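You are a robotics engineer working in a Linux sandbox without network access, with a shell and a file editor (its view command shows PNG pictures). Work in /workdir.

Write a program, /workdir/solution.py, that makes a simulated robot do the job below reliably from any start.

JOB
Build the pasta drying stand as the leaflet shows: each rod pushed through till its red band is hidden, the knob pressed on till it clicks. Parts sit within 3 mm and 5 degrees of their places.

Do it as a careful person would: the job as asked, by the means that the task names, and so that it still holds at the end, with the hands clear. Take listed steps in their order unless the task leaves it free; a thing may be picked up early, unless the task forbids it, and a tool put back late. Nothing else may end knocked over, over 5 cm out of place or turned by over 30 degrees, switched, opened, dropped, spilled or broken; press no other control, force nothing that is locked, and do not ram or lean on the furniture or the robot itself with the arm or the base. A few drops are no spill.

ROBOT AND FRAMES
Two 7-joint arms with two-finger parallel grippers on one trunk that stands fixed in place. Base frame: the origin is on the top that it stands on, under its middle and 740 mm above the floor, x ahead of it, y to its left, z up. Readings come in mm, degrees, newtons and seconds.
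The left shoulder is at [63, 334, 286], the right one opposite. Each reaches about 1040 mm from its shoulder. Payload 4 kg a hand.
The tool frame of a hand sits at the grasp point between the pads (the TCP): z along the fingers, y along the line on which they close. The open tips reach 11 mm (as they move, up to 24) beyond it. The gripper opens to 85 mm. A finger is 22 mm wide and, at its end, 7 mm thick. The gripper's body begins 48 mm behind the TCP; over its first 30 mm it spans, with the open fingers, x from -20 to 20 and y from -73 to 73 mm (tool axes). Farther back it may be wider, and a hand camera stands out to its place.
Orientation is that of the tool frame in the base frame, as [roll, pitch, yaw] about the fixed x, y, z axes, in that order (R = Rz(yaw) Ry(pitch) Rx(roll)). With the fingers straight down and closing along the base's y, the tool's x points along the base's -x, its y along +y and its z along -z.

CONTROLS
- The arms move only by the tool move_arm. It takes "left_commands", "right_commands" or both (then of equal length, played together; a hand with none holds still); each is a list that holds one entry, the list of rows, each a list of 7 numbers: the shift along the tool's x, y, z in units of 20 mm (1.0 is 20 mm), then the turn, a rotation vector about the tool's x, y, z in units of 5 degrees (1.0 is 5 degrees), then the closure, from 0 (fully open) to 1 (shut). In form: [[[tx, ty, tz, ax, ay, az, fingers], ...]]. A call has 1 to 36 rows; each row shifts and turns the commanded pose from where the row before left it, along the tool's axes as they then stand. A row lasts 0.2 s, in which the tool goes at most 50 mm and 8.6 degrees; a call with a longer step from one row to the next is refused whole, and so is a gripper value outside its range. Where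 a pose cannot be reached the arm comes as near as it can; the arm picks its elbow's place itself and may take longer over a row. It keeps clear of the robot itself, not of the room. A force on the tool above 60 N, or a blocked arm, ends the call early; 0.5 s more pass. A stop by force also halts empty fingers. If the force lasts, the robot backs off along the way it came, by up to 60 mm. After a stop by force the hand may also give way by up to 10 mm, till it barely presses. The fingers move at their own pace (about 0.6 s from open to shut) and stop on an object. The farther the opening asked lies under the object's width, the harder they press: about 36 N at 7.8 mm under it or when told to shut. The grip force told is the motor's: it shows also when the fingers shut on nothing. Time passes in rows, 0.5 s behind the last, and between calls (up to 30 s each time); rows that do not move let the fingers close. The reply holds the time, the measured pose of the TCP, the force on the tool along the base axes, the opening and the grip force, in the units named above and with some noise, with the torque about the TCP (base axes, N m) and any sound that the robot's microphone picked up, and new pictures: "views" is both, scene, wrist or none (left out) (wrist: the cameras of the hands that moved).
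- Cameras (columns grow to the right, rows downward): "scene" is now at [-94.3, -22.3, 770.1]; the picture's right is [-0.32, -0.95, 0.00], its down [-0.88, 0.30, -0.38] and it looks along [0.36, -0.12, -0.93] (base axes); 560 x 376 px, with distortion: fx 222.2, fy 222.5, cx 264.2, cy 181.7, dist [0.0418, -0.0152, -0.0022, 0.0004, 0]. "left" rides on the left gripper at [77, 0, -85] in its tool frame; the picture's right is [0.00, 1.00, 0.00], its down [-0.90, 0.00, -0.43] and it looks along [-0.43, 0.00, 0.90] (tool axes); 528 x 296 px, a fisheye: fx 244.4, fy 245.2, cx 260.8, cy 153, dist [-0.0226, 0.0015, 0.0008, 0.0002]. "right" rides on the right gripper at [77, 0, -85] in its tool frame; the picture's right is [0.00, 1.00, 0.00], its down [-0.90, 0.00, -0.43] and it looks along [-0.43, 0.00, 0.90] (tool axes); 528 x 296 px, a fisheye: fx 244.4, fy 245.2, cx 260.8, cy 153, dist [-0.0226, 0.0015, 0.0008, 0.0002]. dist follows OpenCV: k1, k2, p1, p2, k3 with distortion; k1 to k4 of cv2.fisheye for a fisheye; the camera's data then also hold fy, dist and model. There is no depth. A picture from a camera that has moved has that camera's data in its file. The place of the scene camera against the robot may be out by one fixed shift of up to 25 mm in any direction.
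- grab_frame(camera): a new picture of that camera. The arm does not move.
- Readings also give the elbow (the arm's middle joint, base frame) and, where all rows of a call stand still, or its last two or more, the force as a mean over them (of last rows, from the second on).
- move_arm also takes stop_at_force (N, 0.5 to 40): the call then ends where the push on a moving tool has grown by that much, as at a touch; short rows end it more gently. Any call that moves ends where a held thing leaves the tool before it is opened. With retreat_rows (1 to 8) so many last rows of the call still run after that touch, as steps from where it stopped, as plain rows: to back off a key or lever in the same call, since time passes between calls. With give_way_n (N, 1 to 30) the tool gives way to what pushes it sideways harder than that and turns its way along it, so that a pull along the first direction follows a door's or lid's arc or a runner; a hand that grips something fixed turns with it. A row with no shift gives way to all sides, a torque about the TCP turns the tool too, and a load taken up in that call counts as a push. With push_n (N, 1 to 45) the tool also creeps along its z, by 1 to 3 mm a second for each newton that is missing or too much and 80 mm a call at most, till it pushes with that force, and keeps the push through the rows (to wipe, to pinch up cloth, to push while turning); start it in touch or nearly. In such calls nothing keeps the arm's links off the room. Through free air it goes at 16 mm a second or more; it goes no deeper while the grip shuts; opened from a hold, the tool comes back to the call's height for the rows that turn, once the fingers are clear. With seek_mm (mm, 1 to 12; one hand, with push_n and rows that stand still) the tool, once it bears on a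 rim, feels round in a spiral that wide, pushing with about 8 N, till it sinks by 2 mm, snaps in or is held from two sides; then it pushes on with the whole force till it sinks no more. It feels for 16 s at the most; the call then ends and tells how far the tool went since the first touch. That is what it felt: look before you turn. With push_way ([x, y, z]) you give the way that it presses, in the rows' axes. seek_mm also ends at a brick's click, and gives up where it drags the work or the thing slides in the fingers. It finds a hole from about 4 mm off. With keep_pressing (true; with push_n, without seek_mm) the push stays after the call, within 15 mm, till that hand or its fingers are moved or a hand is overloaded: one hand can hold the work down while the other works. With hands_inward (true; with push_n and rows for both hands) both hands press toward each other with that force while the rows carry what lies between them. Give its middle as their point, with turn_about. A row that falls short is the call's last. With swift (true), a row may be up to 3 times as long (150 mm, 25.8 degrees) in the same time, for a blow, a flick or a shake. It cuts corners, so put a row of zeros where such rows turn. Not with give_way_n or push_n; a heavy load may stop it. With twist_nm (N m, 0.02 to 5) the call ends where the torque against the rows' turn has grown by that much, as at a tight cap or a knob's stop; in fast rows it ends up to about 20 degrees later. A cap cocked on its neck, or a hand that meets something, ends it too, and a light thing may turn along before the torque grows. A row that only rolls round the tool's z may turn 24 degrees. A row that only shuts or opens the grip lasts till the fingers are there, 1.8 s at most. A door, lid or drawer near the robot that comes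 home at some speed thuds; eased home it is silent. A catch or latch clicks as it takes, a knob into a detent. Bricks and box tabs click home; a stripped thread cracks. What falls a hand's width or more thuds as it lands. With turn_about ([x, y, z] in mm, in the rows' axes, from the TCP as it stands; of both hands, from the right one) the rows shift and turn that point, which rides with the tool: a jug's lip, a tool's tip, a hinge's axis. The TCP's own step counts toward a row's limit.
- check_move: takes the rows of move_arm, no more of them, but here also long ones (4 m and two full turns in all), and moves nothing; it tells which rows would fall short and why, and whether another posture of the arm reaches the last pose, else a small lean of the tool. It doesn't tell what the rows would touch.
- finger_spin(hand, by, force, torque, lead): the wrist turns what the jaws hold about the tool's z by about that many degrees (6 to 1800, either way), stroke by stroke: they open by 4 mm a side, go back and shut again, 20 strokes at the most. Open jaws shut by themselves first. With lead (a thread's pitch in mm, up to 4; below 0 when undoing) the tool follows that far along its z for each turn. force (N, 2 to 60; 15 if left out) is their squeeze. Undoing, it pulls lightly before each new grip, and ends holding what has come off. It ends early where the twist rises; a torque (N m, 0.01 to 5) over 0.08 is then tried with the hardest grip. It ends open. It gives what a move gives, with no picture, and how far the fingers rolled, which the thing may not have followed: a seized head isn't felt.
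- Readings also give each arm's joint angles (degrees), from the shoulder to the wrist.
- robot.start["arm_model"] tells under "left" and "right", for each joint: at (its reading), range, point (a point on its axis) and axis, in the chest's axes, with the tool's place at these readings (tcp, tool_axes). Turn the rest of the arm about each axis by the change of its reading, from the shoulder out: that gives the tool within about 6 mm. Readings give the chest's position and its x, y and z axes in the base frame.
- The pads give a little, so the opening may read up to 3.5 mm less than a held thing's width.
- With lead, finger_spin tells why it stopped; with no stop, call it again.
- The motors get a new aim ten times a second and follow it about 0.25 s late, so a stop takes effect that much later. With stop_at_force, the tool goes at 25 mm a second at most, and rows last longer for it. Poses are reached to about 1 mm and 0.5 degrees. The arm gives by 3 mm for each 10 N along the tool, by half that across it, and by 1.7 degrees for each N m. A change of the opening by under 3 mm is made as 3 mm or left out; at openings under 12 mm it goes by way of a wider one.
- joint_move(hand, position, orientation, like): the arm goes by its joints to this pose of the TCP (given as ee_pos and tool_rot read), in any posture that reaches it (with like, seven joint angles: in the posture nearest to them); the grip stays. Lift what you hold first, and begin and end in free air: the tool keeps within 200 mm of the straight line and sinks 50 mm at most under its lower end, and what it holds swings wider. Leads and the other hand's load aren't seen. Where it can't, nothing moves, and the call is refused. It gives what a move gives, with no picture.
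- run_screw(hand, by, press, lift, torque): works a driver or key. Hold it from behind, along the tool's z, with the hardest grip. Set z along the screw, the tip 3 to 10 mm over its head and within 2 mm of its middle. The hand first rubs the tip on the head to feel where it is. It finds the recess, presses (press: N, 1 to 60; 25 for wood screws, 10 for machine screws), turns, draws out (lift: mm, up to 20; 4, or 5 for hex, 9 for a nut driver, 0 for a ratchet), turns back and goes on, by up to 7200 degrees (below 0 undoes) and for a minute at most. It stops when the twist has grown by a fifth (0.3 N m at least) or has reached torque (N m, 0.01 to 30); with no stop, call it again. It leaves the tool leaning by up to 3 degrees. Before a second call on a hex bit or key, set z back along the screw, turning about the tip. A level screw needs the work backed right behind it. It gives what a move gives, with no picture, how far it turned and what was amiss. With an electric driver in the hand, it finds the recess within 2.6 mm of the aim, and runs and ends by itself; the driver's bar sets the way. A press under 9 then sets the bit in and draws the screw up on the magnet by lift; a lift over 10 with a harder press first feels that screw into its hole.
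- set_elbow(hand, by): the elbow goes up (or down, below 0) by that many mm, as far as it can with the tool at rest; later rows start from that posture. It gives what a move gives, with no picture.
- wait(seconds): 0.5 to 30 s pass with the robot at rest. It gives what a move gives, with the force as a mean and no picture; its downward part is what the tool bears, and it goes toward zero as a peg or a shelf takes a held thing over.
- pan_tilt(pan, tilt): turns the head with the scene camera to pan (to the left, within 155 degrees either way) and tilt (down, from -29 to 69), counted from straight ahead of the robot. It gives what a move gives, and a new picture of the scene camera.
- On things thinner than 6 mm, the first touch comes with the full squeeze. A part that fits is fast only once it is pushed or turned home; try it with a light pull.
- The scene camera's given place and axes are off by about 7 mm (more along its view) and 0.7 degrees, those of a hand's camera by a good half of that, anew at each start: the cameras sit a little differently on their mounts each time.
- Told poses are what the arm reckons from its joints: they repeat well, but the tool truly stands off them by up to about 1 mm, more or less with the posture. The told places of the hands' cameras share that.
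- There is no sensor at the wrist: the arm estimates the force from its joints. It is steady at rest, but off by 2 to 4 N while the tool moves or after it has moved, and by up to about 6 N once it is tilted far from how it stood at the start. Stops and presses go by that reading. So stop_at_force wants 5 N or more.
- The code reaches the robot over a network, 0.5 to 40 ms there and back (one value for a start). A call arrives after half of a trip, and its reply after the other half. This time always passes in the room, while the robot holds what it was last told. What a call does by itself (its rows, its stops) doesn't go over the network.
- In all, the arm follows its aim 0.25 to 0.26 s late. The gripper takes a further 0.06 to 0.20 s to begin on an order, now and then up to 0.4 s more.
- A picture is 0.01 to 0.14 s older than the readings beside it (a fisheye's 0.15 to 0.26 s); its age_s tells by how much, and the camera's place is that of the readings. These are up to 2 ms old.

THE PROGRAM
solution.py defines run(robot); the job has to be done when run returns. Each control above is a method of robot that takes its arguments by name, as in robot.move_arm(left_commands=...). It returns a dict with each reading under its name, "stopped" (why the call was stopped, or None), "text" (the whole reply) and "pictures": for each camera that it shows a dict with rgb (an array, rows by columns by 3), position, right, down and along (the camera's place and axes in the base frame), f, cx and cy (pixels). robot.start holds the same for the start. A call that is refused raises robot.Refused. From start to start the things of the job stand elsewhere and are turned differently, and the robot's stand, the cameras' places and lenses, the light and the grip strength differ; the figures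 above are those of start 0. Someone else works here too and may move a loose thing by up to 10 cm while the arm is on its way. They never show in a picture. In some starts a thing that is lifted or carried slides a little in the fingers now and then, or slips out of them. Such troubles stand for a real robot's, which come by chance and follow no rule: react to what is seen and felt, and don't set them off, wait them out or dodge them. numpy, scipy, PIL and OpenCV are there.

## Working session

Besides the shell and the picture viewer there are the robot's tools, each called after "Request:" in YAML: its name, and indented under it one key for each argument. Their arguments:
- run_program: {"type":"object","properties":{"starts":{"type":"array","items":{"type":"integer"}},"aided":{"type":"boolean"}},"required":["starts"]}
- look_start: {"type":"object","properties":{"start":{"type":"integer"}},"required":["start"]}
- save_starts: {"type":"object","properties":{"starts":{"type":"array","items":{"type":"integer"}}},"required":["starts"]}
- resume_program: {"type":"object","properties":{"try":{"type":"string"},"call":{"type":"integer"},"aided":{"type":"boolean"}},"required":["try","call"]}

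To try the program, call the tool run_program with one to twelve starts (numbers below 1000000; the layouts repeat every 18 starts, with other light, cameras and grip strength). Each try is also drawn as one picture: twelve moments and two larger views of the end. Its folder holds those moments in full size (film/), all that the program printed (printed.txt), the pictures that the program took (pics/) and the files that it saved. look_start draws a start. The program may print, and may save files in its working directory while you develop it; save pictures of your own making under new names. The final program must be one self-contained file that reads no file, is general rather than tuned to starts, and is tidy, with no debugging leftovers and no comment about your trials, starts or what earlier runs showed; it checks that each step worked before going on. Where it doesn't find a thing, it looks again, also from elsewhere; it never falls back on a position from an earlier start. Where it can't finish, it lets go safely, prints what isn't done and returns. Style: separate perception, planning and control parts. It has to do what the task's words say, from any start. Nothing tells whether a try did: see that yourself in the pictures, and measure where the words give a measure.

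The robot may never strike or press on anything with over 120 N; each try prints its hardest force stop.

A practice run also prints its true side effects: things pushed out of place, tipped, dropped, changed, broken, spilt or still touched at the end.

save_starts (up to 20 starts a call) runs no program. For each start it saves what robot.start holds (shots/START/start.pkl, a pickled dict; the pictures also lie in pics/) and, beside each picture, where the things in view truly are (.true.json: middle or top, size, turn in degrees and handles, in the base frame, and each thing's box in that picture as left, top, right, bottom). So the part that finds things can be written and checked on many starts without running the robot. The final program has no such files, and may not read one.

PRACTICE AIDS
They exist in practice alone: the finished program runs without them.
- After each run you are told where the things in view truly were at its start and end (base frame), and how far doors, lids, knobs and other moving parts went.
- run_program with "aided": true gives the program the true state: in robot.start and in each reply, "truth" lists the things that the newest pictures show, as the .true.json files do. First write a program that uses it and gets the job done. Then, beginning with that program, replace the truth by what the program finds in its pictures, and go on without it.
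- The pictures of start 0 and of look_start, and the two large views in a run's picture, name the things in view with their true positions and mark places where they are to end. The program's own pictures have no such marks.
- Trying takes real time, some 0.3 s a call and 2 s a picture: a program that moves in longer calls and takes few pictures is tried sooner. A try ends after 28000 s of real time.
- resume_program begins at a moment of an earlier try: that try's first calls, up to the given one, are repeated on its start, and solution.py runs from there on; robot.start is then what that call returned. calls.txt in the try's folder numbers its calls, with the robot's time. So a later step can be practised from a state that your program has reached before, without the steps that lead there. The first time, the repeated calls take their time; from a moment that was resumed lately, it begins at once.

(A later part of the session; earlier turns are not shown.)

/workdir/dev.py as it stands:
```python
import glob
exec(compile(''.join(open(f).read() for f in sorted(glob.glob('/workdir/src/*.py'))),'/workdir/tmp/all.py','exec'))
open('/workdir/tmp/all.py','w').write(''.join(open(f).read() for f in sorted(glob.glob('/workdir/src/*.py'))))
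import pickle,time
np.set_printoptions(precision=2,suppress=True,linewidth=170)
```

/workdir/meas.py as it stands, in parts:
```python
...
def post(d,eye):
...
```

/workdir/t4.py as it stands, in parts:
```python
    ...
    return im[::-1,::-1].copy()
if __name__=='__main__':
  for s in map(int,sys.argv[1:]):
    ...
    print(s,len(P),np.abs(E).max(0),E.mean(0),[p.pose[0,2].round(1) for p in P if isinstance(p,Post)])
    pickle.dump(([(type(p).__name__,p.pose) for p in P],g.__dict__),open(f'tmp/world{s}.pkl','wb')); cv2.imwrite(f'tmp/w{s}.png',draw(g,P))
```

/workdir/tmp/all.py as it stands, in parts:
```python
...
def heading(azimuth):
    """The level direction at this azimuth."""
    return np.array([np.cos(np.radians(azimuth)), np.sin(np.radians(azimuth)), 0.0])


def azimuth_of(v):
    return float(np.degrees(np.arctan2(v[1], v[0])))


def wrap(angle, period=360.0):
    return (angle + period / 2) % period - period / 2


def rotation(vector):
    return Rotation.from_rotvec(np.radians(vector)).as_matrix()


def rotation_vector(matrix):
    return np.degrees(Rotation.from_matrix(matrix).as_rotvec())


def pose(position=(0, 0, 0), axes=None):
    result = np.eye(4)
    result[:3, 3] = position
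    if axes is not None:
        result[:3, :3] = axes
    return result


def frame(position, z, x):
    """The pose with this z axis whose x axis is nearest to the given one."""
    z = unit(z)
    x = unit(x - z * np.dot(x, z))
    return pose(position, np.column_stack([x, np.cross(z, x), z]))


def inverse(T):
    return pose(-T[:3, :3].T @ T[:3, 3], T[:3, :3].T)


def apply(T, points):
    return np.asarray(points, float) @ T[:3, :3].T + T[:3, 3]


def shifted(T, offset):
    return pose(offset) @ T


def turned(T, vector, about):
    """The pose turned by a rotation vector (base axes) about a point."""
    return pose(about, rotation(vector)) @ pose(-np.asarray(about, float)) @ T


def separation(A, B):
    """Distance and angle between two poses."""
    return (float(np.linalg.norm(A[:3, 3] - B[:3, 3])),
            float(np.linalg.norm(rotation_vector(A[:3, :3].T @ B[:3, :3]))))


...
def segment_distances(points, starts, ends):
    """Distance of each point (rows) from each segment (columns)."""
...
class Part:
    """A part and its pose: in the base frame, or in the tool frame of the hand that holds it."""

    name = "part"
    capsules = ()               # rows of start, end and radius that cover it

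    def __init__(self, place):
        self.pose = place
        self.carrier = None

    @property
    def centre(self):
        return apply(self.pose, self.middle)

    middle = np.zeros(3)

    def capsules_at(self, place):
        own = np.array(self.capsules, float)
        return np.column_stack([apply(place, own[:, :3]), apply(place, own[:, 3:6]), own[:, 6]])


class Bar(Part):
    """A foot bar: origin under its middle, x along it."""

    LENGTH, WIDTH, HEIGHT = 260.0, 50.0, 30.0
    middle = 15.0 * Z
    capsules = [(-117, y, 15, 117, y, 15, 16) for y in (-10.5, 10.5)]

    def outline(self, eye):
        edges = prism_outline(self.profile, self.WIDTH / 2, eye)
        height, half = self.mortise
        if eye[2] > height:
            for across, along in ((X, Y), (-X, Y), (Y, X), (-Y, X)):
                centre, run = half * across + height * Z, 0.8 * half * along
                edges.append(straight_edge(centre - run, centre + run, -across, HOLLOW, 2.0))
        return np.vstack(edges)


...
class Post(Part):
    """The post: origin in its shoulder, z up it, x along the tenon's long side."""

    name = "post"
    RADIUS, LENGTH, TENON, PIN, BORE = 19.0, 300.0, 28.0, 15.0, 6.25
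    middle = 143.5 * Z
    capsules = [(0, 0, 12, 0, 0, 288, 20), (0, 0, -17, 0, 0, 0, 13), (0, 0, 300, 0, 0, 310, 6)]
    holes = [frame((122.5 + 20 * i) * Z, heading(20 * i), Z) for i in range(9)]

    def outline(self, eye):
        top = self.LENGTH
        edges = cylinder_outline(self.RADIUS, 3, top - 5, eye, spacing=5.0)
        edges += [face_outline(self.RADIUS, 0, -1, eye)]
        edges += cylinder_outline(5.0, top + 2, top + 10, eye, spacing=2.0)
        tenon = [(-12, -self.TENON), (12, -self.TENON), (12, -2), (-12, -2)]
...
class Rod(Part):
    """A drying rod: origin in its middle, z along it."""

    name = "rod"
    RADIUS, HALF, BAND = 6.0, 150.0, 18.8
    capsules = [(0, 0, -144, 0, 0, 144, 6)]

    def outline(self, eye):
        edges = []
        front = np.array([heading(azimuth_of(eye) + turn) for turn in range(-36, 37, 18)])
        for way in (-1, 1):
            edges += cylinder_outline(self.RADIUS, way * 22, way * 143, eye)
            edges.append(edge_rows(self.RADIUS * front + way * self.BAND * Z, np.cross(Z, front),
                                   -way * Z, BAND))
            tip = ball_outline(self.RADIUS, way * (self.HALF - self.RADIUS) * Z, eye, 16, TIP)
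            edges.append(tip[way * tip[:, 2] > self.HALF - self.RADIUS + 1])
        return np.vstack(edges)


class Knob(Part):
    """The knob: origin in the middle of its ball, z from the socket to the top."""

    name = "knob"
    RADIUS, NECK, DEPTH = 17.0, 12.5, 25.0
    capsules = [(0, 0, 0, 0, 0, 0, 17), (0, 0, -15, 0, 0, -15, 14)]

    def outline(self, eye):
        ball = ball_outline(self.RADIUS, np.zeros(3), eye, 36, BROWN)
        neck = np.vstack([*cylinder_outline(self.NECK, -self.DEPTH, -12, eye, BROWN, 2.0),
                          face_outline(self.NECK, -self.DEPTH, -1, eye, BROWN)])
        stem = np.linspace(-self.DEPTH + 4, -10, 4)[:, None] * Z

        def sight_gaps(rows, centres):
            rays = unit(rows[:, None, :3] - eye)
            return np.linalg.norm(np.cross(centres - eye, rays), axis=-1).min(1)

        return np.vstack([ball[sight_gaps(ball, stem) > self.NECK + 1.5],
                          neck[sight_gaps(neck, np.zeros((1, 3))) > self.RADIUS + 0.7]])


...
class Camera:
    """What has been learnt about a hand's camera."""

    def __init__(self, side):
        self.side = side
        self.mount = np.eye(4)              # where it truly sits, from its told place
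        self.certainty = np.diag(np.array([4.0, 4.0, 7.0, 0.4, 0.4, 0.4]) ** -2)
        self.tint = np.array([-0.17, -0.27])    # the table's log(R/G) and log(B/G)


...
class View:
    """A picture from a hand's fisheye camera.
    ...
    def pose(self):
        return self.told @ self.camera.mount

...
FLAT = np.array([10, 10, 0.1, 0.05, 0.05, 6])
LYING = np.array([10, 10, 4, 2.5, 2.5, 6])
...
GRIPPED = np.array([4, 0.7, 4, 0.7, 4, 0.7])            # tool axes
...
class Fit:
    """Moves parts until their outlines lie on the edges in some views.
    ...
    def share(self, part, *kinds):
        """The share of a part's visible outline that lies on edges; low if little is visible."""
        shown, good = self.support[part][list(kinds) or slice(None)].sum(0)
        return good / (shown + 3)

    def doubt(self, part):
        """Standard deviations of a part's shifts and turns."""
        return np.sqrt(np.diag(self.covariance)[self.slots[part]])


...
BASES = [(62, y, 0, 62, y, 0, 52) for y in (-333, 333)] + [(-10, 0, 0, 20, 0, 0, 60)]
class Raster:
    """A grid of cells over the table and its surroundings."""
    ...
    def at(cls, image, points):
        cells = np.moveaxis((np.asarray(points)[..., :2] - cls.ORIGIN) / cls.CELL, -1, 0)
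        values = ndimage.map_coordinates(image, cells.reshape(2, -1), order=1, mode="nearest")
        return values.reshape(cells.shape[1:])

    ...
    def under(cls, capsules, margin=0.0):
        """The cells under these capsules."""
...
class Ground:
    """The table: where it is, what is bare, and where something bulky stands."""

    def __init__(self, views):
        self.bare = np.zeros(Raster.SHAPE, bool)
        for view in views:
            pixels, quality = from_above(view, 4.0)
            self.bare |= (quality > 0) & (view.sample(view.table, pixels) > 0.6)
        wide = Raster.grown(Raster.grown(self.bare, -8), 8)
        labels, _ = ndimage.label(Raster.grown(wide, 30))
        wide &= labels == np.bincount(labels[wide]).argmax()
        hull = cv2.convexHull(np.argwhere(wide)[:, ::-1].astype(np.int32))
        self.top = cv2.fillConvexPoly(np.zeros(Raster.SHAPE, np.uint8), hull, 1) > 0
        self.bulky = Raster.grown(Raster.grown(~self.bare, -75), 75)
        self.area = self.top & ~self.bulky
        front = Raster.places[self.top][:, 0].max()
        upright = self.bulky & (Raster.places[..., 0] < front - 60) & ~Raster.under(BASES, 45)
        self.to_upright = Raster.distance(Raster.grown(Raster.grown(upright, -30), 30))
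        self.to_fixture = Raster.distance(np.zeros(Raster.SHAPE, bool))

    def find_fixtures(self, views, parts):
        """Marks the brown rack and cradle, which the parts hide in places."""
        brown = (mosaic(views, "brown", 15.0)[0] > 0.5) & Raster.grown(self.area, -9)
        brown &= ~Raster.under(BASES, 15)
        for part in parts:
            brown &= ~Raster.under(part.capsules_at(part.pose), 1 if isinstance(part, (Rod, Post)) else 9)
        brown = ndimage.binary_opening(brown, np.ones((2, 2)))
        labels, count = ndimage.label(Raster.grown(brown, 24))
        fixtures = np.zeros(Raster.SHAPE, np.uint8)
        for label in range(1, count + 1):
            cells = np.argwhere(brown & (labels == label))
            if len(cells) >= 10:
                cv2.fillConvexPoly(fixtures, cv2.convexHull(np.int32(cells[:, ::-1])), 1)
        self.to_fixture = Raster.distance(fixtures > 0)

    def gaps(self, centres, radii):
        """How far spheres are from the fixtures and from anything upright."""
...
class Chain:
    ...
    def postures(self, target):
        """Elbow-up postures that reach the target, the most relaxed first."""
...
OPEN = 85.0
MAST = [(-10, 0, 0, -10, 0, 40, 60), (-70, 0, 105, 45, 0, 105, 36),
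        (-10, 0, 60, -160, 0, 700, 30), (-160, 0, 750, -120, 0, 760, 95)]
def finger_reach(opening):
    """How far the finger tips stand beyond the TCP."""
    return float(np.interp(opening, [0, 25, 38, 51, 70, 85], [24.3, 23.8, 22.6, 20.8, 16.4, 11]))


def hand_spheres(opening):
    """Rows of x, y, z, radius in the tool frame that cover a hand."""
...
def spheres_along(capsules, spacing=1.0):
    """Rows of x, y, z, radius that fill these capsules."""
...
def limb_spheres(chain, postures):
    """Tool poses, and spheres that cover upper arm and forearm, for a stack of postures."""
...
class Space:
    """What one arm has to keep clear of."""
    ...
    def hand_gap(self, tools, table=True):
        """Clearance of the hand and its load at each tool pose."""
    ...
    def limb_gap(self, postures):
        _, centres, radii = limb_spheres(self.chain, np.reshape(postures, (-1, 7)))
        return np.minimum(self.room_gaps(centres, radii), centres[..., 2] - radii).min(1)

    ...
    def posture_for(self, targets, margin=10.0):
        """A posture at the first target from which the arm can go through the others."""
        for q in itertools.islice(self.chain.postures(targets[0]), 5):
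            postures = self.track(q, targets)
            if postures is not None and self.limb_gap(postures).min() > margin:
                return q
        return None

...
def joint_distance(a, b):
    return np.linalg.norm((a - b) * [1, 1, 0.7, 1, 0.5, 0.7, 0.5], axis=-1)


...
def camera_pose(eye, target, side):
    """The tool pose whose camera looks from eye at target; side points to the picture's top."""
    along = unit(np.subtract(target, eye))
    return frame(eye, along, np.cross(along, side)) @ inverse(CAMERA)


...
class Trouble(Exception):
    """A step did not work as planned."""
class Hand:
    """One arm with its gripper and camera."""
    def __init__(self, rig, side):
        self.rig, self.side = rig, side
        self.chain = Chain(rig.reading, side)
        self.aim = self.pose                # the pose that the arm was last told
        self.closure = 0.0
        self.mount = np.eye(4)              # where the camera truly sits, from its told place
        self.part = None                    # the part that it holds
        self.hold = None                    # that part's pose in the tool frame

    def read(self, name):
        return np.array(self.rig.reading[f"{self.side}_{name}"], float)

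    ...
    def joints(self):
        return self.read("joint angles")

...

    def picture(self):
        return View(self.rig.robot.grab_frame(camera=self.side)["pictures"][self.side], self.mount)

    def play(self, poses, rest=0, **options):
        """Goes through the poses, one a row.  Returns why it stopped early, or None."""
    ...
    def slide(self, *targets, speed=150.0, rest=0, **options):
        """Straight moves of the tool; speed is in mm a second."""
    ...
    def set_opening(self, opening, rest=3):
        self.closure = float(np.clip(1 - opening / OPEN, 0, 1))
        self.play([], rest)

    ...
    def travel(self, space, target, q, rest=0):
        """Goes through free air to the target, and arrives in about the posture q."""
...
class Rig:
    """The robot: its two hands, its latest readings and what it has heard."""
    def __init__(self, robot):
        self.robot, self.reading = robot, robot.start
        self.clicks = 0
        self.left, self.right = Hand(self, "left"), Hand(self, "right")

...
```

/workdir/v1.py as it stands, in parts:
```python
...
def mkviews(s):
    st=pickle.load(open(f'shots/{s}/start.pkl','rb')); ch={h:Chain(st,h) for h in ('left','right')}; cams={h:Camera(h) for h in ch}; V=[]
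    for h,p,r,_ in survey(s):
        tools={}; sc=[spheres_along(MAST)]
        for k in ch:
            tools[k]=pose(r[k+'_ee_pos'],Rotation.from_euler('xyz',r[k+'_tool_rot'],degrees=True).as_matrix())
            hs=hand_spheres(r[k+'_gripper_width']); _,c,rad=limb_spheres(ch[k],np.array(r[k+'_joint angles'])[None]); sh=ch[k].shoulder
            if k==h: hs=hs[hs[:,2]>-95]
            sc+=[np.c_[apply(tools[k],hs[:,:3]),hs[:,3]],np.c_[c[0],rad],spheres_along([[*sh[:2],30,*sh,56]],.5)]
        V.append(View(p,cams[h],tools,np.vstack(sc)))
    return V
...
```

```bash
cd /workdir && python3 - <<'EOF'
s=open('src/c3_find.py').read()
s=s.replace("""    def __init__(self, views):
        self.bare = np.zeros(Raster.SHAPE, bool)
        for view in views:
""","""    def __init__(self, views=()):
        self.to_upright = Raster.distance(Raster.places[..., 0] < 80)
        self.to_fixture = np.zeros(Raster.SHAPE, np.float32)
        if views:
            self.find_table(views)

    def find_table(self, views):
        self.bare = np.zeros(Raster.SHAPE, bool)
        for view in views:
""")
s=s.replace("""        self.to_fixture = Raster.distance(np.zeros(Raster.SHAPE, bool))
""","")
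s=s.replace("""        self.to_fixture = Raster.distance(fixtures > 0)
""","""        self.to_fixture = Raster.distance(fixtures > 0)
        self.to_border = Raster.distance((fixtures > 0) | ~self.area | Raster.under(BASES))
""")
s+='''

FINDERS = {LowerBar: find_bars, UpperBar: find_bars, Post: find_post, Rod: find_rods, Knob: find_knob}


def resting_slack(part):
    return FLAT if isinstance(part, Bar) else LYING


def find_parts(views, ground, kinds=FINDERS):
    finders = dict.fromkeys(FINDERS[kind] for kind in kinds)
    return [part for finder in finders for part in finder(views, ground) if type(part) in kinds]


def calibrate(views):
    """Finds the cameras' mounts from overlapping views of the parts."""
    for reach in (14.0, 7.0, 4.0):
        kinds = [kind for kind in FINDERS if reach < 10 or kind is not Rod]
        parts = find_parts(views, Ground(views), kinds)
        for view in views:
            view.camera.certainty = Camera.UNKNOWN
        if parts:
            Fit({part: resting_slack(part) for part in parts}, views, reach, calibrate=6)
'''
open('src/c3_find.py','w').write(s)
s=open('src/c1_view.py').read()
s=s.replace('''camera."""

    def __init__(self, side):''','''camera."""

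    UNKNOWN = np.diag(np.array([4.0, 4.0, 7.0, 0.4, 0.4, 0.4]) ** -2)

    def __init__(self, side):''').replace("self.certainty = np.diag(np.array([4.0, 4.0, 7.0, 0.4, 0.4, 0.4]) ** -2)","self.certainty = self.UNKNOWN")
open('src/c1_view.py','w').write(s)
s=open('src/b_parts.py').read()
s=s.replace('''    capsules = ()               # rows of start, end and radius that cover it
''','''    middle = np.zeros(3)
    width = 0.0                 # between the fingers
    capsules = ()               # rows of start, end and radius that cover it
''').replace('''    middle = np.zeros(3)

    def capsules_at''','''    def capsules_at''')
s=s.replace("    middle = 15.0 * Z\n","    middle, width = 15.0 * Z, WIDTH\n").replace("    middle = 143.5 * Z\n","    middle, width = 143.5 * Z, 2 * RADIUS\n")
s=s.replace("    capsules = [(0, 0, -144","    width = 2 * RADIUS\n    capsules = [(0, 0, -144").replace("    capsules = [(0, 0, 0, 0, 0, 0, 17)","    width = 2 * RADIUS\n    capsules = [(0, 0, 0, 0, 0, 0, 17)")
s=s.replace("        self.carrier = None\n","        self.carrier = None     # the side of that hand\n        self.rating = 0.0       # how well its outline fitted when it was found\n")
open('src/b_parts.py','w').write(s)

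s=open('src/g_hand.py').read()
s=s.replace('''        self.mount = np.eye(4)              # where the camera truly sits, from its told place
        self.part = None                    # the part that it holds
        self.hold = None                    # that part's pose in the tool frame
''','''        self.camera = Camera(side)
        self.part = None                    # the part that it carries
''')
s=s.replace('''        return View(self.rig.robot.grab_frame(camera=self.side)["pictures"][self.side], self.mount)
''','''        picture = self.rig.robot.grab_frame(camera=self.side)["pictures"][self.side]
        screens = [spheres_along(MAST)]
        screens += [hand.spheres(-95 if hand is self else -np.inf) for hand in self.rig.hands]
        tools = {hand.side: hand.pose for hand in self.rig.hands}
        return View(picture, self.camera, tools, np.vstack(screens))

    def spheres(self, behind=-np.inf):
        """Spheres that cover the arm, and the hand as far back along the tool as given."""
        hand = hand_spheres(self.opening)
        hand = hand[hand[:, 2] > behind]
        _, centres, radii = limb_spheres(self.chain, self.joints[None])
        shoulder = self.chain.shoulder
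        return np.vstack([np.column_stack([apply(self.pose, hand[:, :3]), hand[:, 3]]),
                          np.column_stack([centres[0], radii]),
                          spheres_along([[*shoulder[:2], 30, *shoulder, 54]], 0.6)])
''')
s=s.replace('''        self.left, self.right = Hand(self, "left"), Hand(self, "right")''','''        self.hands = self.left, self.right = Hand(self, "left"), Hand(self, "right")''')
open('src/g_hand.py','w').write(s)
EOF
cat > src/f_plan.py <<'EOF'


# =============================================================================
# Planning: grips, places and viewpoints
# =============================================================================

HOVER = 90.0            # how far back from a grip the hand takes its last look
SWEEP = 140.0           # radius that the feet need when the stand is turned
HALF_TURN = pose(axes=rotation(180 * Z))
UPPER_ON_LOWER = pose(axes=rotation(90 * Z))
POST_ON_LOWER = pose(Bar.HEIGHT * Z)
KNOB_ON_POST = pose((Post.LENGTH + Knob.DEPTH) * Z)


class World:
    """What is known of the table and the parts."""

    def __init__(self, hands):
        self.hands = hands
        self.ground = Ground()
        self.loose = []         # parts that lie about
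        self.built = []         # parts of the stand, in the leaflet's order
        self.site = None        # where the stand is built

    def find(self, kind, among=None):
        parts = self.loose + self.built if among is None else among
        return next((part for part in parts if isinstance(part, kind)), None)

    def move_stand(self, member, place):
        motion = place @ inverse(member.pose)
        for part in self.built:
            part.pose = motion @ part.pose

    def space(self, hand, opening=None, without=(), load=(), alone=False):
        """The space of a hand; alone leaves the other arm out, which can be moved away."""
        capsules = [part.capsules_at(part.pose) for part in self.loose + self.built
                    if not part.carrier and part not in without]
        for other in self.hands:
            if other is not hand:
                spheres = other.spheres()
                spheres = spheres[-7:] if alone else spheres
                capsules.append(np.hstack([spheres[:, :3], spheres]))
                if other.part and other.part not in without:
                    capsules.append(other.part.capsules_at(other.pose @ other.part.pose))
        opening = hand.opening if opening is None else opening
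        return Space(hand.chain, np.vstack(capsules), self.ground, opening, load)

    def travel_space(self, hand):
        return self.space(hand, load=hand.part.capsules_at(hand.part.pose) if hand.part else ())

    def room_map(self, without=()):
        """How far each cell of the table is from anything."""
        capsules = [part.capsules_at(part.pose) for part in self.loose + self.built
                    if not part.carrier and part not in without]
        taken = Raster.under(np.vstack([np.zeros((0, 7)), *capsules]))
        return np.minimum(self.ground.to_border, Raster.distance(taken))


def backed(tool, distance):
    return tool @ pose(-distance * Z)


class Grip:
    """A way to take hold of a part that lies on the table."""

    def __init__(self, part, point, along, lean, roll, depths, openings, cost):
        """The fingers close across along, the camera's side; they lean toward it and roll round it.

        depths are the least and the best length of finger beyond the point.
        """
        tool = frame(point, -Z, along)
        tool = turned(tool, roll * tool[:3, 0], point) @ pose(axes=rotation(-lean * Y))
        corners = [(x, side * (opening / 2 + rim), finger_reach(opening))
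                   for x in (-8, 8) for side in (-1, 1) for rim in (0, 6)
                   for opening in (part.width, max(openings))]
        tool = backed(tool, finger_reach(part.width) - depths[1])
        rise = max(0.0, (apply(tool, corners)[:, 2].min() - 1.3) / tool[2, 2])
        self.possible = depths[1] - rise >= depths[0]
        self.hold = inverse(backed(tool, rise)) @ part.pose     # the part in the tool frame
        self.part, self.openings, self.cost = part, openings, cost + 0.5 * rise
        self.opening = self.posture = None

    @property
    def tool(self):
        return self.tool_for(self.part.pose)

    def tool_for(self, place):
        return place @ inverse(self.hold)


def bar_grips(bar, offsets):
    """offsets maps the distance from the bar's middle, on the camera's far side, to a cost."""
    for (offset, cost), way, lean in itertools.product(offsets.items(), (1, -1), (0, 12, -12, 24, -24)):
        along = way * bar.pose[:3, 0]
        yield Grip(bar, bar.centre - offset * along, along, lean, 0, (6, 11), (74, 66, 60),
                   cost + 0.6 * abs(lean))


def post_grips(post):
    for height, way, lean, roll in itertools.product((130, 110, 150, 170), (1, -1), (0, 12, -12, 24),
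                                                     (0, 12, -12, 24, -24)):
        yield Grip(post, apply(post.pose, height * Z), way * post.pose[:3, 2], way * lean, roll,
                   (10, 19), (62, 54, 48), 0.15 * abs(height - 130) + 0.3 * abs(lean) + 0.4 * abs(roll))


def rod_grips(rod, offsets):
    """offsets maps the distance from the rod's middle, on the camera's side, to a cost."""
    for (offset, cost), way, lean in itertools.product(offsets.items(), (1, -1), (0, 12, -12, 24)):
        along = way * rod.pose[:3, 2]
        yield Grip(rod, rod.centre + offset * along, along, lean, 0, (3.5, 13), (36, 29, 23),
                   cost + 0.8 * abs(lean))


def knob_grips(knob, turns=(0,)):
    """turns are the angles between the camera's side and the knob's top."""
    for turn, lean, roll in itertools.product(turns, (20, 10, 0, 28, -15), (0, 12, -12)):
        along = heading(azimuth_of(knob.pose[:3, 2]) + turn)
        yield Grip(knob, knob.centre, along, lean, roll, (8, 14), (60, 52, 44),
                   0.3 * abs(lean - 20) + 0.6 * abs(roll) + 0.05 * abs(turn))


def fingers_fit(world, hand, grip, tool, without):
    """The widest of a grip's openings with which the hand can come to the tool pose, or None."""
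    tools = [backed(tool, back) for back in (0, 12, 30, 55)]
    for margin in (5.0, 1.5):
        for opening in grip.openings:
            space = world.space(hand, opening, without, alone=True)
            if space.hand_gap(tools, table=False).min() > margin:
                return opening
    return None


def reach_for(world, hand, grip):
    """Whether this hand can take the grip; if so, its opening and posture are noted."""
    tool = grip.tool
    if not grip.possible or next(hand.chain.postures(tool), None) is None:
        return False
    grip.opening = fingers_fit(world, hand, grip, tool, [grip.part])
    space = world.space(hand, OPEN, alone=True)
    if grip.opening is None or space.hand_gap(backed(tool, HOVER))[0] < 8:
        return False
    grip.posture = space.posture_for([backed(tool, HOVER), tool, shifted(tool, 70 * Z)])
    return grip.posture is not None


def reach_down(world, hand, grip, place, rise=70.0):
    """The posture above a place from which the hand can set its part down there, or None."""
    tool = grip.tool_for(place)
    if next(hand.chain.postures(tool), None) is None:
        return None
    touched = [grip.part] + [part for part in world.built if isinstance(part, Post)]
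    if fingers_fit(world, hand, grip, tool, touched) is None:
        return None
    space = world.space(hand, without=[grip.part], alone=True)
    return space.posture_for([shifted(tool, rise * Z), tool, backed(tool, 60)])


def plan_carry(world, hands, grips, places):
    """The cheapest hand, grip and place for a part, or None; places(grip) lists the good places."""
    options = []
    for hand, grip in itertools.product(hands, list(grips)):
        first = next(hand.chain.postures(grip.tool), None) if grip.possible else None
        if first is not None:
            strain = 0.04 * abs(first[6]) + 0.3 * max(0, 25 - hand.chain.room(first))
            options.append((grip.cost + strain + 0.1 * max(0, 45 - abs(first[3])), hand, grip))
    for _, hand, grip in sorted(options, key=lambda option: option[0])[:60]:
        if reach_for(world, hand, grip):
            for place in places(hand, grip):
                return hand, grip, place
    return None


def reachable(world, places, rise=70.0):
    """Makes a list of places into a choice for plan_carry."""
    def choose(hand, grip):
        return (place for place in places if reach_down(world, hand, grip, place, rise) is not None)
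    return choose


def choose_site(world):
    """The middle of the stand: within reach of both arms, with as little to clear away as can be."""
    left, right = (np.linalg.norm(Raster.places - hand.chain.shoulder[:2], axis=-1)
                   for hand in world.hands)
    cost = 0.08 * np.abs(left - 1.45 * right) + 0.06 * np.abs(Raster.places[..., 0] - 310)
    cost += 2.0 * np.maximum(SWEEP + 12 - world.ground.to_border, 0)
    cost += 30.0 * np.maximum(SWEEP - world.ground.to_border, 0)
    cost += 3.0 * (np.maximum(left - 620, 0) + np.maximum(330 - left, 0) + np.maximum(right - 500, 0)
                   + np.maximum(250 - right, 0) + np.maximum(230 - Raster.places[..., 0], 0))
    for part in world.loose:
        gap = Raster.distance(Raster.under(part.capsules_at(part.pose)))
        if isinstance(part, (Rod, Knob)):
            cost += 30 * (gap < SWEEP + 3)
        elif not isinstance(part, LowerBar):
            cost += 0.6 * np.maximum(100 - gap, 0)
    return np.r_[Raster.places[np.unravel_index(cost.argmin(), cost.shape)], 0.0]


def in_the_way(world):
    """The loose rods and knob that the stand's feet would meet."""
    def gap(part):
        capsules = part.capsules_at(part.pose)
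        return (segment_distances(world.site, capsules[:, :3], capsules[:, 3:6]) - capsules[:, 6]).min()
    return [part for part in world.loose if isinstance(part, (Rod, Knob)) and gap(part) < SWEEP - 3]


def footprint_room(room, part, places):
    """How much room a part would have at each of these poses."""
    spheres = spheres_along(part.capsules, 0.4)
    places = np.asarray(places)
    centres = spheres[:, :3] @ places[:, :3, :3].transpose(0, 2, 1) + places[:, None, :3, 3]
    return (Raster.at(room, centres) - spheres[:, 3]).min(1)


def lower_bar_places(world, bar):
    """Poses of the lower bar at the site that leave room for the upper one across it."""
    yaws = sorted(range(-180, 180, 10), key=lambda yaw: abs(wrap(yaw + 25, 180)))
    places = np.array([frame(world.site, Z, heading(yaw)) for yaw in yaws])
    upper = world.find(UpperBar)
    fits = ((footprint_room(world.room_map([bar]), bar, places) > 8)
            & (footprint_room(world.room_map([bar, upper]), bar, places @ UPPER_ON_LOWER) > 4))
    return places[fits]


def spare_places(world, part, count=40):
    """Free places on the table, outside the stand's site, where a part can wait."""
    from_site = np.linalg.norm(Raster.places - world.site[:2], axis=-1) - SWEEP
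    room = np.minimum(world.room_map([part]), from_site)
    cells = Raster.places[::5, ::5][room[::5, ::5] > part.width / 2 + 12]
    resting = part.pose.copy()
    resting[:2, 3] = 0
    if isinstance(part, Rod):
        resting = frame(Rod.RADIUS * Z, heading(azimuth_of(part.pose[:3, 2])), Z)
    turns = np.arange(-180, 180, 15 if part.capsules[0][:3] != part.capsules[0][3:6] else 45)
    places = np.array([pose(axes=rotation(turn * Z)) @ resting for turn in turns])
    places = np.tile(places, (len(cells), 1, 1))
    places[:, :2, 3] = np.repeat(cells, len(turns), axis=0)
    clear = footprint_room(room, part, places)
    reach = np.linalg.norm(places[:, :2, 3] - world.hands[1].chain.shoulder[:2], axis=1)
    cost = (0.03 * np.linalg.norm(places[:, :3, 3] - part.pose[:3, 3], axis=1)
            + 0.04 * np.abs(np.tile(turns, len(cells))) + 1.0 * np.maximum(28 - clear, 0)
            + 0.15 * np.maximum(np.abs(reach - 400) - 140, 0))
    chosen = []
    for place in places[clear > 10][np.argsort(cost[clear > 10])]:
        if len(chosen) == count:
            break
        if all(far > 50 or turn > 35 for far, turn in (separation(place, other) for other in chosen)):
            chosen.append(place)
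    return chosen


def viewpoints(target, azimuths, elevations, distances):
    """Tool poses whose camera looks at the target, the likeliest first."""
    for distance, elevation, azimuth in itertools.product(distances, elevations, azimuths):
        way = np.cos(np.radians(elevation)) * heading(azimuth) + np.sin(np.radians(elevation)) * Z
        for side in (heading(azimuth), -heading(azimuth)):
            yield camera_pose(target + distance * way, target, side)


def choose_viewpoint(world, hand, tools, margin=18.0):
    """Of these tool poses, the free one that is nearest to the arm, and its posture; or None."""
    space = world.space(hand)
    tools = np.array(list(tools))
    options = []
    for rank, tool in enumerate(tools[space.hand_gap(tools) > margin]):
        q = next(hand.chain.postures(tool), None)
        if q is not None and space.limb_gap(q)[0] > margin:
            cost = joint_distance(q, hand.joints) + 4 * max(0, 20 - hand.chain.room(q)) + 2 * rank
            options.append((cost, tool, q))
    return min(options, key=lambda option: option[0])[1:] if options else None
EOF
cat > src/h_job.py <<'EOF'


# =============================================================================
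# Control: looking, taking and setting down
# =============================================================================

# Survey views as eye, target and azimuth of the picture's top, for the left and the right hand.
SURVEY = ([((270, 130, 450), (220, 130, 0), -172), ((300, 290, 380), (260, 300, 0), -90),
           ((400, 230, 360), (270, 210, 0), 0)],
          [((270, -570, 450), (230, -570, 0), -178), ((330, -280, 380), (260, -230, 0), -90),
           ((400, -430, 360), (260, -430, 0), 0)])
KIT = {LowerBar: 1, UpperBar: 1, Post: 1, Rod: 9, Knob: 1}


class Worker:
    """The skills that the steps of the job share."""

    def __init__(self, robot):
        self.rig = Rig(robot)
        self.hands = self.left, self.right = self.rig.hands
        self.world = World(self.hands)

    def go(self, hand, tool, posture=None, rest=0):
        """Takes a hand through free air to a tool pose."""
        space = self.world.travel_space(hand)
        posture = space.posture_for([tool]) if posture is None else posture
        if posture is None:
            raise Trouble(f"the {hand.side} arm cannot reach {tool[:3, 3].round()}")
        hand.travel(space, tool, posture, rest)

    def park(self, hand):
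        """Takes an empty hand out of the other one's way."""
        outward = 22 * np.sign(hand.chain.shoulder[1])
        tool = frame(hand.chain.shoulder * [1, 1, 0] + 400 * heading(outward) + 260 * Z, -Z,
                     heading(outward))
        if np.linalg.norm(hand.pose[:3, 3] - tool[:3, 3]) > 110:
            self.go(hand, tool)

    def look(self, hand, tools):
        """A picture from the handiest of these tool poses, or None if none can be reached."""
        choice = choose_viewpoint(self.world, hand, tools)
        if choice is None:
            return None
        self.go(hand, *choice, rest=2)
        return hand.picture()

    def look_down(self, hand, point, height):
        tools = [camera_pose(point * [1, 1, 0] + height * Z + shift, point, heading(azimuth))
                 for shift in (0 * X, 70 * X, 140 * X, 100 * (X + Y), 100 * (X - Y))
                 for azimuth in range(-180, 180, 45)]
        return self.look(hand, tools)

    def nearest_free_hand(self, point):
        free = [hand for hand in self.hands if hand.closure < 0.99 and not hand.part]
        return min(free, key=lambda hand: abs(np.linalg.norm((point - hand.chain.shoulder)[:2]) - 300))

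    def missing(self):
        parts = self.world.loose + self.world.built
        return [kind for kind, count in KIT.items() if sum(type(p) is kind for p in parts) < count]

    def survey(self):
        """Looks over the whole table and notes where the loose parts are."""
        views = []
        for hand, places in zip(self.hands, SURVEY):
            hand.set_opening(OPEN, 0)
            for eye, target, azimuth in places:
                self.go(hand, camera_pose(eye, target, heading(azimuth)), rest=2)
                views.append(hand.picture())
        calibrate(views)
        world = self.world
        world.ground = Ground(views)
        world.loose = find_parts(views, world.ground)
        world.ground.find_fixtures(views, world.loose)

    def check_place(self, part, view):
        """Measures a loose part anew.  Tells whether it still lies where it did."""
        seen = copy.copy(part)
        fit = Fit({seen: resting_slack(part) * [1, 1, 0.25, 0.3, 0.3, 1]}, [view], 6.0)
        print("check", part.name, (seen.centre - part.centre).round(1), fit.support[seen].T.astype(int).tolist())
        marks = {Rod: BAND, Knob: BROWN}.get(type(part), HOLLOW)
        if fit.share(seen) < 0.5 or fit.share(seen, marks) < 0.3:
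            return False
        part.pose = seen.pose
        return True

    def take(self, hand, grip):
        """Picks a part up."""
        part = grip.part
        self.park(self.rig.other(hand))
        hand.set_opening(OPEN, 0)
        self.go(hand, backed(grip.tool, HOVER), grip.posture, rest=2)
        if not self.check_place(part, hand.picture()):
            raise Trouble(f"the {part.name} is not where it was")
        tool = grip.tool
        hand.set_opening(grip.opening, 0)
        hand.slide(backed(tool, 8 + part.width), speed=100)
        if hand.slide(tool, speed=25, stop_at_force=8):
            hand.slide(backed(tool, HOVER))
            raise Trouble(f"the fingers met something at the {part.name}")
        hand.set_opening(max(part.width - 11, 0) if part.width > 20 else 0, 4)
        print("grip", part.name, hand.opening, hand.force, separation(hand.pose, tool))
        if not hand.holds(part):
            hand.set_opening(grip.opening)
            hand.slide(backed(tool, HOVER))
            raise Trouble(f"the fingers missed the {part.name}")
        part.pose, part.carrier, hand.part = grip.hold, hand.side, part
        stopped = hand.slide(shifted(tool, 12 * Z), speed=40) or hand.slide(shifted(tool, 70 * Z), rest=1)
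        if stopped or not hand.holds(part):
            raise Trouble(f"the {part.name} slipped out of the fingers")

    def check_hold(self, hand, view=None):
        """Measures how a part lies in the hand that holds it."""
        part, before = hand.part, hand.part.pose
        fit = Fit({part: GRIPPED}, [view or hand.picture()], 6.0)
        change = part.pose @ inverse(before)
        print("hold", part.name, change[:3, 3].round(2), rotation_vector(change[:3, :3]).round(2), round(fit.share(part), 2))

    def let_go(self, hand, opening, retreat=60.0):
        part, tool = hand.part, hand.pose
        hand.set_opening(opening, 3)
        if part:
            part.pose, part.carrier, hand.part = tool @ part.pose, None, None
        hand.slide(backed(hand.aim, retreat), speed=100)

    def set_down(self, hand, grip, place):
        """Lays the carried part on the table."""
        part = hand.part
        self.go(hand, shifted(grip.tool_for(place), 70 * Z), reach_down(self.world, hand, grip, place), rest=2)
        self.check_hold(hand)
        tool = place @ inverse(part.pose)
        opening = fingers_fit(self.world, hand, grip, tool, [part]) or min(grip.openings)
        hand.slide(shifted(tool, 6 * Z), speed=80)
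        print("down", hand.slide(shifted(tool, -1 * Z), speed=10, stop_at_force=6), hand.force, hand.pose[2, 3] - tool[2, 3])
        self.let_go(hand, opening)


# =============================================================================
# Control: the steps of the job
# =============================================================================

class Builder(Worker):

    def put_aside(self, part):
        world = self.world
        grips = {Rod: lambda: rod_grips(part, {0: 0, 40: 2, -40: 2, 80: 6, -80: 6}),
                 Knob: lambda: knob_grips(part, (0, 180, 30, -30, 150, -150))}
        grips = grips.get(type(part), lambda: bar_grips(part, {42: 0, -42: 0, 70: 5, -70: 5}))()
        plan = plan_carry(world, self.hands, grips, reachable(world, spare_places(world, part)))
        if plan is None:
            raise Trouble(f"there is no way to put the {part.name} aside")
        print("aside", part.name, plan[0].side, plan[2][:3, 3])
        self.take(*plan[:2])
        self.set_down(*plan)

    def clear_site(self):
        self.world.site = choose_site(self.world)
        print("site", self.world.site)
        for part in in_the_way(self.world):
            self.put_aside(part)

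    def lay_lower_bar(self):
        world = self.world
        bar = world.find(LowerBar)
        grips = bar_grips(bar, {42: 0, -42: 2, 70: 6, -70: 8})
        plan = plan_carry(world, self.hands, grips, reachable(world, lower_bar_places(world, bar)))
        self.take(*plan[:2])
        self.set_down(*plan)
        world.loose.remove(bar)
        world.built.append(bar)

    def lay_upper_bar(self):
        world = self.world
        lower, bar = world.find(LowerBar), world.find(UpperBar)
        grips = bar_grips(bar, {44: 0, 62: 5, -44: 30})
        places = [lower.pose @ UPPER_ON_LOWER @ turn for turn in (np.eye(4), HALF_TURN)]
        hand, grip, place = plan_carry(world, self.hands, grips, reachable(world, places))
        relative = inverse(lower.pose) @ place
        self.take(hand, grip)
        self.go(hand, shifted(grip.tool_for(place), 60 * Z), reach_down(world, hand, grip, place), rest=2)
        for height in (22, 18, None):
            fit = Fit({bar: GRIPPED, lower: FLAT}, [hand.picture()], 5.0)
            error = inverse(lower.pose @ relative) @ hand.pose @ bar.pose
            print("upper", error[:3, 3].round(2), rotation_vector(error[:3, :3]).round(2), fit.share(bar), fit.share(lower), fit.doubt(bar))
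            tool = lower.pose @ relative @ inverse(bar.pose)
            if height:
                hand.slide(shifted(tool, height * Z), speed=40, rest=2)
        for height in (14, 11, 8, 5, 2, 0, -2):
            stopped = hand.slide(shifted(tool, height * Z), speed=10, stop_at_force=15, rest=2)
            print(height, stopped, hand.force, (hand.pose[:3, 3] - tool[:3, 3]).round(1), self.rig.clicks)
        self.let_go(hand, 70, 70)
        hand.play([], 2)
        fit = Fit({bar: FLAT * [1, 1, 30, 30, 30, 1], lower: FLAT}, [hand.picture()], 4.0)
        error = inverse(lower.pose @ relative) @ bar.pose
        print("laid", error[:3, 3].round(2), rotation_vector(error[:3, :3]).round(2), fit.share(bar), fit.share(lower))
        world.loose.remove(bar)
        world.built.append(bar)
EOF
python3 - <<'EOF'
s=open('/workdir/src/g_hand.py').read()
s=s.replace('''    def picture(self):''','''    def holds(self, part):
        return -5.0 < self.opening - part.width < 2.5

    def picture(self):''')
s=s.replace('''        self.closure = float(np.clip(1 - opening / OPEN, 0, 1))
        self.play([], rest)''','''        """Without rows of rest, the fingers move along with the next move."""
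        self.closure = float(np.clip(1 - opening / OPEN, 0, 1))
        self.play([], rest)''')
open('/workdir/src/g_hand.py','w').write(s)
EOF
cat >> dev.py <<'EOF'
import sys,types,traceback
_m=types.ModuleType('sol'); _m.__dict__.update(globals()); sys.modules['sol']=_m
for _k,_v in list(globals().items()):
    if isinstance(_v,type) and _v.__module__ in (__name__,'builtins') and _v.__name__==_k and _k in open('/workdir/tmp/all.py').read() and ('class '+_k) in open('/workdir/tmp/all.py').read(): _v.__module__='sol'
def checkpoint(job,name):
    r=job.rig.robot; job.rig.robot=None; rd=job.rig.reading; job.rig.reading={k:v for k,v in rd.items() if k!='pictures'}
    pickle.dump(job,open(name+'.pkl','wb')); job.rig.robot=r
    print('== checkpoint',name,'time',rd['time'])
def restore(robot,path):
    job=pickle.load(open(path,'rb')); job.rig.robot=robot; return job
EOF
cat > solution.py <<'EOF'
exec(open('/workdir/dev.py').read())
def run(robot):
    job=Builder(robot)
    for step in (job.survey,job.clear_site,job.lay_lower_bar,job.lay_upper_bar):
        step(); checkpoint(job,step.__name__)
EOF
cat > fake.py <<'EOF'
exec(open('/workdir/dev.py').read())
def fake_job(s):
    st=pickle.load(open(f'shots/{s}/start.pkl','rb')); R=types.SimpleNamespace(start=st); job=Builder(R)
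    P,g=pickle.load(open(f'tmp/world{s}.pkl','rb')); w=job.world; w.ground.__dict__.update(g)
    w.ground.to_border=Raster.distance((w.ground.to_fixture==0)|~w.ground.area|Raster.under(BASES))
    w.loose=[globals()[n](T) for n,T in P]; return job
if __name__=='__main__':
  for s in map(int,sys.argv[1:]):
    job=fake_job(s); w=job.world; t0=time.time()
    def take(h,g): print('   take',g.part.name[:5],h.side,'cost',round(g.cost),g.opening,end=' ')
    def down(h,g,p): g.part.pose=p; print('->',p[:2,3].round(),round(azimuth_of(p[:3,0 if isinstance(g.part,Bar) else 2])))
    job.take=take; job.set_down=down
    try:
        print(s,end=' '); job.clear_site(); job.lay_lower_bar()
        lower,bar=w.find(LowerBar),w.find(UpperBar)
        h,g,p=plan_carry(w,job.hands,bar_grips(bar,{44:0,62:5,-44:30}),reachable(w,[lower.pose@UPPER_ON_LOWER@t for t in (np.eye(4),HALF_TURN)])); take(h,g); down(h,g,p)
        w.loose.remove(bar); w.built.append(bar); post=w.find(Post)
        h,g,p=plan_carry(w,job.hands,post_grips(post),reachable(w,[lower.pose@POST_ON_LOWER@t for t in (np.eye(4),HALF_TURN)])); take(h,g); print(g.tool_for(p)[:3,2],round(time.time()-t0,1))
    except Exception as e: print('FAIL',repr(e))
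EOF
python3 fake.py $(seq 0 17) | grep -v ^aside | tr -s ' ' | tr '\n' ' ' | sed 's/ \([0-9]* site\)/\n\1/g'
```

```text
0 site [ 378. -147. 0.]  take rod left cost 6 36 -> [225. 90.] 160  take lower left cost 0 74 -> [ 378. -147.] -180  take upper left cost 0 74 -> [ 378. -147.] -90  take post right cost 0 62 [0.11 0.99 0. ] 1.7
1 site [240. -12. 0.]  take rod left cost 4 36 -> [-45. 105.] 0  take lower right cost 0 74 -> [240. -12.] -30  take upper left cost 7 74 -> [240. -12.] 60  take post left cost 3 62 [-0.58 -0.82 0.01] 2.1
2 site [294. -93. 0.]  take lower left cost 0 74 -> [294. -93.] -30  take upper right cost 0 74 -> [294. -93.] 60  take post left cost 0 62 [-0.6 -0.8 0. ] 1.5
3 site [309. -96. 0.]  take lower left cost 0 74 -> [309. -96.] -30  take upper right cost 0 74 -> [309. -96.] 60  take post left cost 0 62 [-0.6 -0.8 0. ] 1.4
4 site [282. -90. 0.]  take rod left cost 4 36 -> [ -90. -105.] 116  take lower left cost 0 74 -> [282. -90.] -20  take upper right cost 0 60 -> [282. -90.] 70  take post left cost 3 62 [-0.44 -0.9 -0. ] 2.5
5 site [306. -96. 0.]  take lower left cost 0 74 -> [306. -96.] -30  take upper right cost 0 74 -> [306. -96.] 60  take post left cost 7 62 [-0.58 -0.79 0.21] 1.2
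6 site [282. -90. 0.]  take knob left cost 0 60 -> [135. 30.] -24  take lower left cost 0 74 -> [282. -90.] -30  take upper right cost 0 74 -> [282. -90.] 60  take post left cost 5 62 [-0.75 -0.66 0. ] 2.0
7 site [ 279. -120. 0.]  take knob left cost 0 60 -> [ 330. -300.] 168  take lower left cost 0 74 -> [ 279. -120.] -30  take upper right cost 0 74 -> [ 279. -120.] 60  take post left cost 3 62 [-0.59 -0.81 0. ] 2.0
8 site [ 330. -204. 0.]  take knob left cost 0 60 -> [405. -30.] -91  take lower left cost 0 74 -> [ 330. -204.] -30  take upper left cost 0 74 -> [ 330. -204.] 60  take post left cost 0 62 [-0.59 -0.81 0. ] 2.3
9 site [288. -24. 0.]  take rod left cost 4 36 -> [-105. 120.] 12  take lower left cost 2 74 -> [288. -24.] -30  take upper right cost 0 74 -> [288. -24.] 60  take post left cost 3 62 [-0.58 -0.82 0.02] 1.5
10 site [279. -90. 0.]  take knob right cost 0 60 -> [375. 90.] 60  take rod left cost 4 36 -> [-105. -120.] 92  take lower left cost 0 74 -> [279. -90.] -30  take upper right cost 0 74 -> [279. -90.] 60  take post left cost 3 62 [-0.59 -0.81 0. ] 2.4
11 site [282. -99. 0.]  take lower left cost 0 74 -> [282. -99.] -30  take upper right cost 0 74 -> [282. -99.] 60  take post left cost 3 62 [-0.59 -0.81 0. ] 1.1
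12 site [231. -15. 0.] FAIL TypeError("'NoneType' object is not subscriptable")
13 site [288. 12. 0.]  take lower right cost 0 74 -> [288. 12.] -30  take upper left cost 0 74 -> [288. 12.] 60  take post left cost 3 62 [-0.58 -0.81 0.01] 0.7
14 site [279. -90. 0.]  take rod left cost 4 36 -> [ -75. -105.] 121  take lower left cost 0 74 -> [279. -90.] -30  take upper right cost 0 60 -> [279. -90.] 60  take post left cost 3 62 [-0.59 -0.81 0. ] 1.8
15 site [ 312. -159. 0.]  take knob left cost 0 60 -> [420. 0.] -153  take lower left cost 0 74 -> [ 312. -159.] -30  take upper right cost 0 74 -> [ 312. -159.] 60  take post left cost 3 62 [-0.58 -0.81 0. ] 2.9
16 site [ 279. -102. 0.]  take knob right cost 0 52 -> [ 360. -270.] 108  take rod left cost 4 36 -> [ -75. -105.] 110  take lower left cost 0 74 -> [ 279. -102.] -30  take upper right cost 0 74 -> [ 279. -102.] 60  take post left cost 3 62 [-0.59 -0.81 0. ] 4.5
17 site [231. -78. 0.]  take rod left cost 4 36 -> [-105. -120.] 90  take lower left cost 0 74 -> [231. -78.] -80  take upper right cost 0 74 -> [231. -78.] 10  take post right cost 0 62 [1. 0.06 0. ] 1.7 
```

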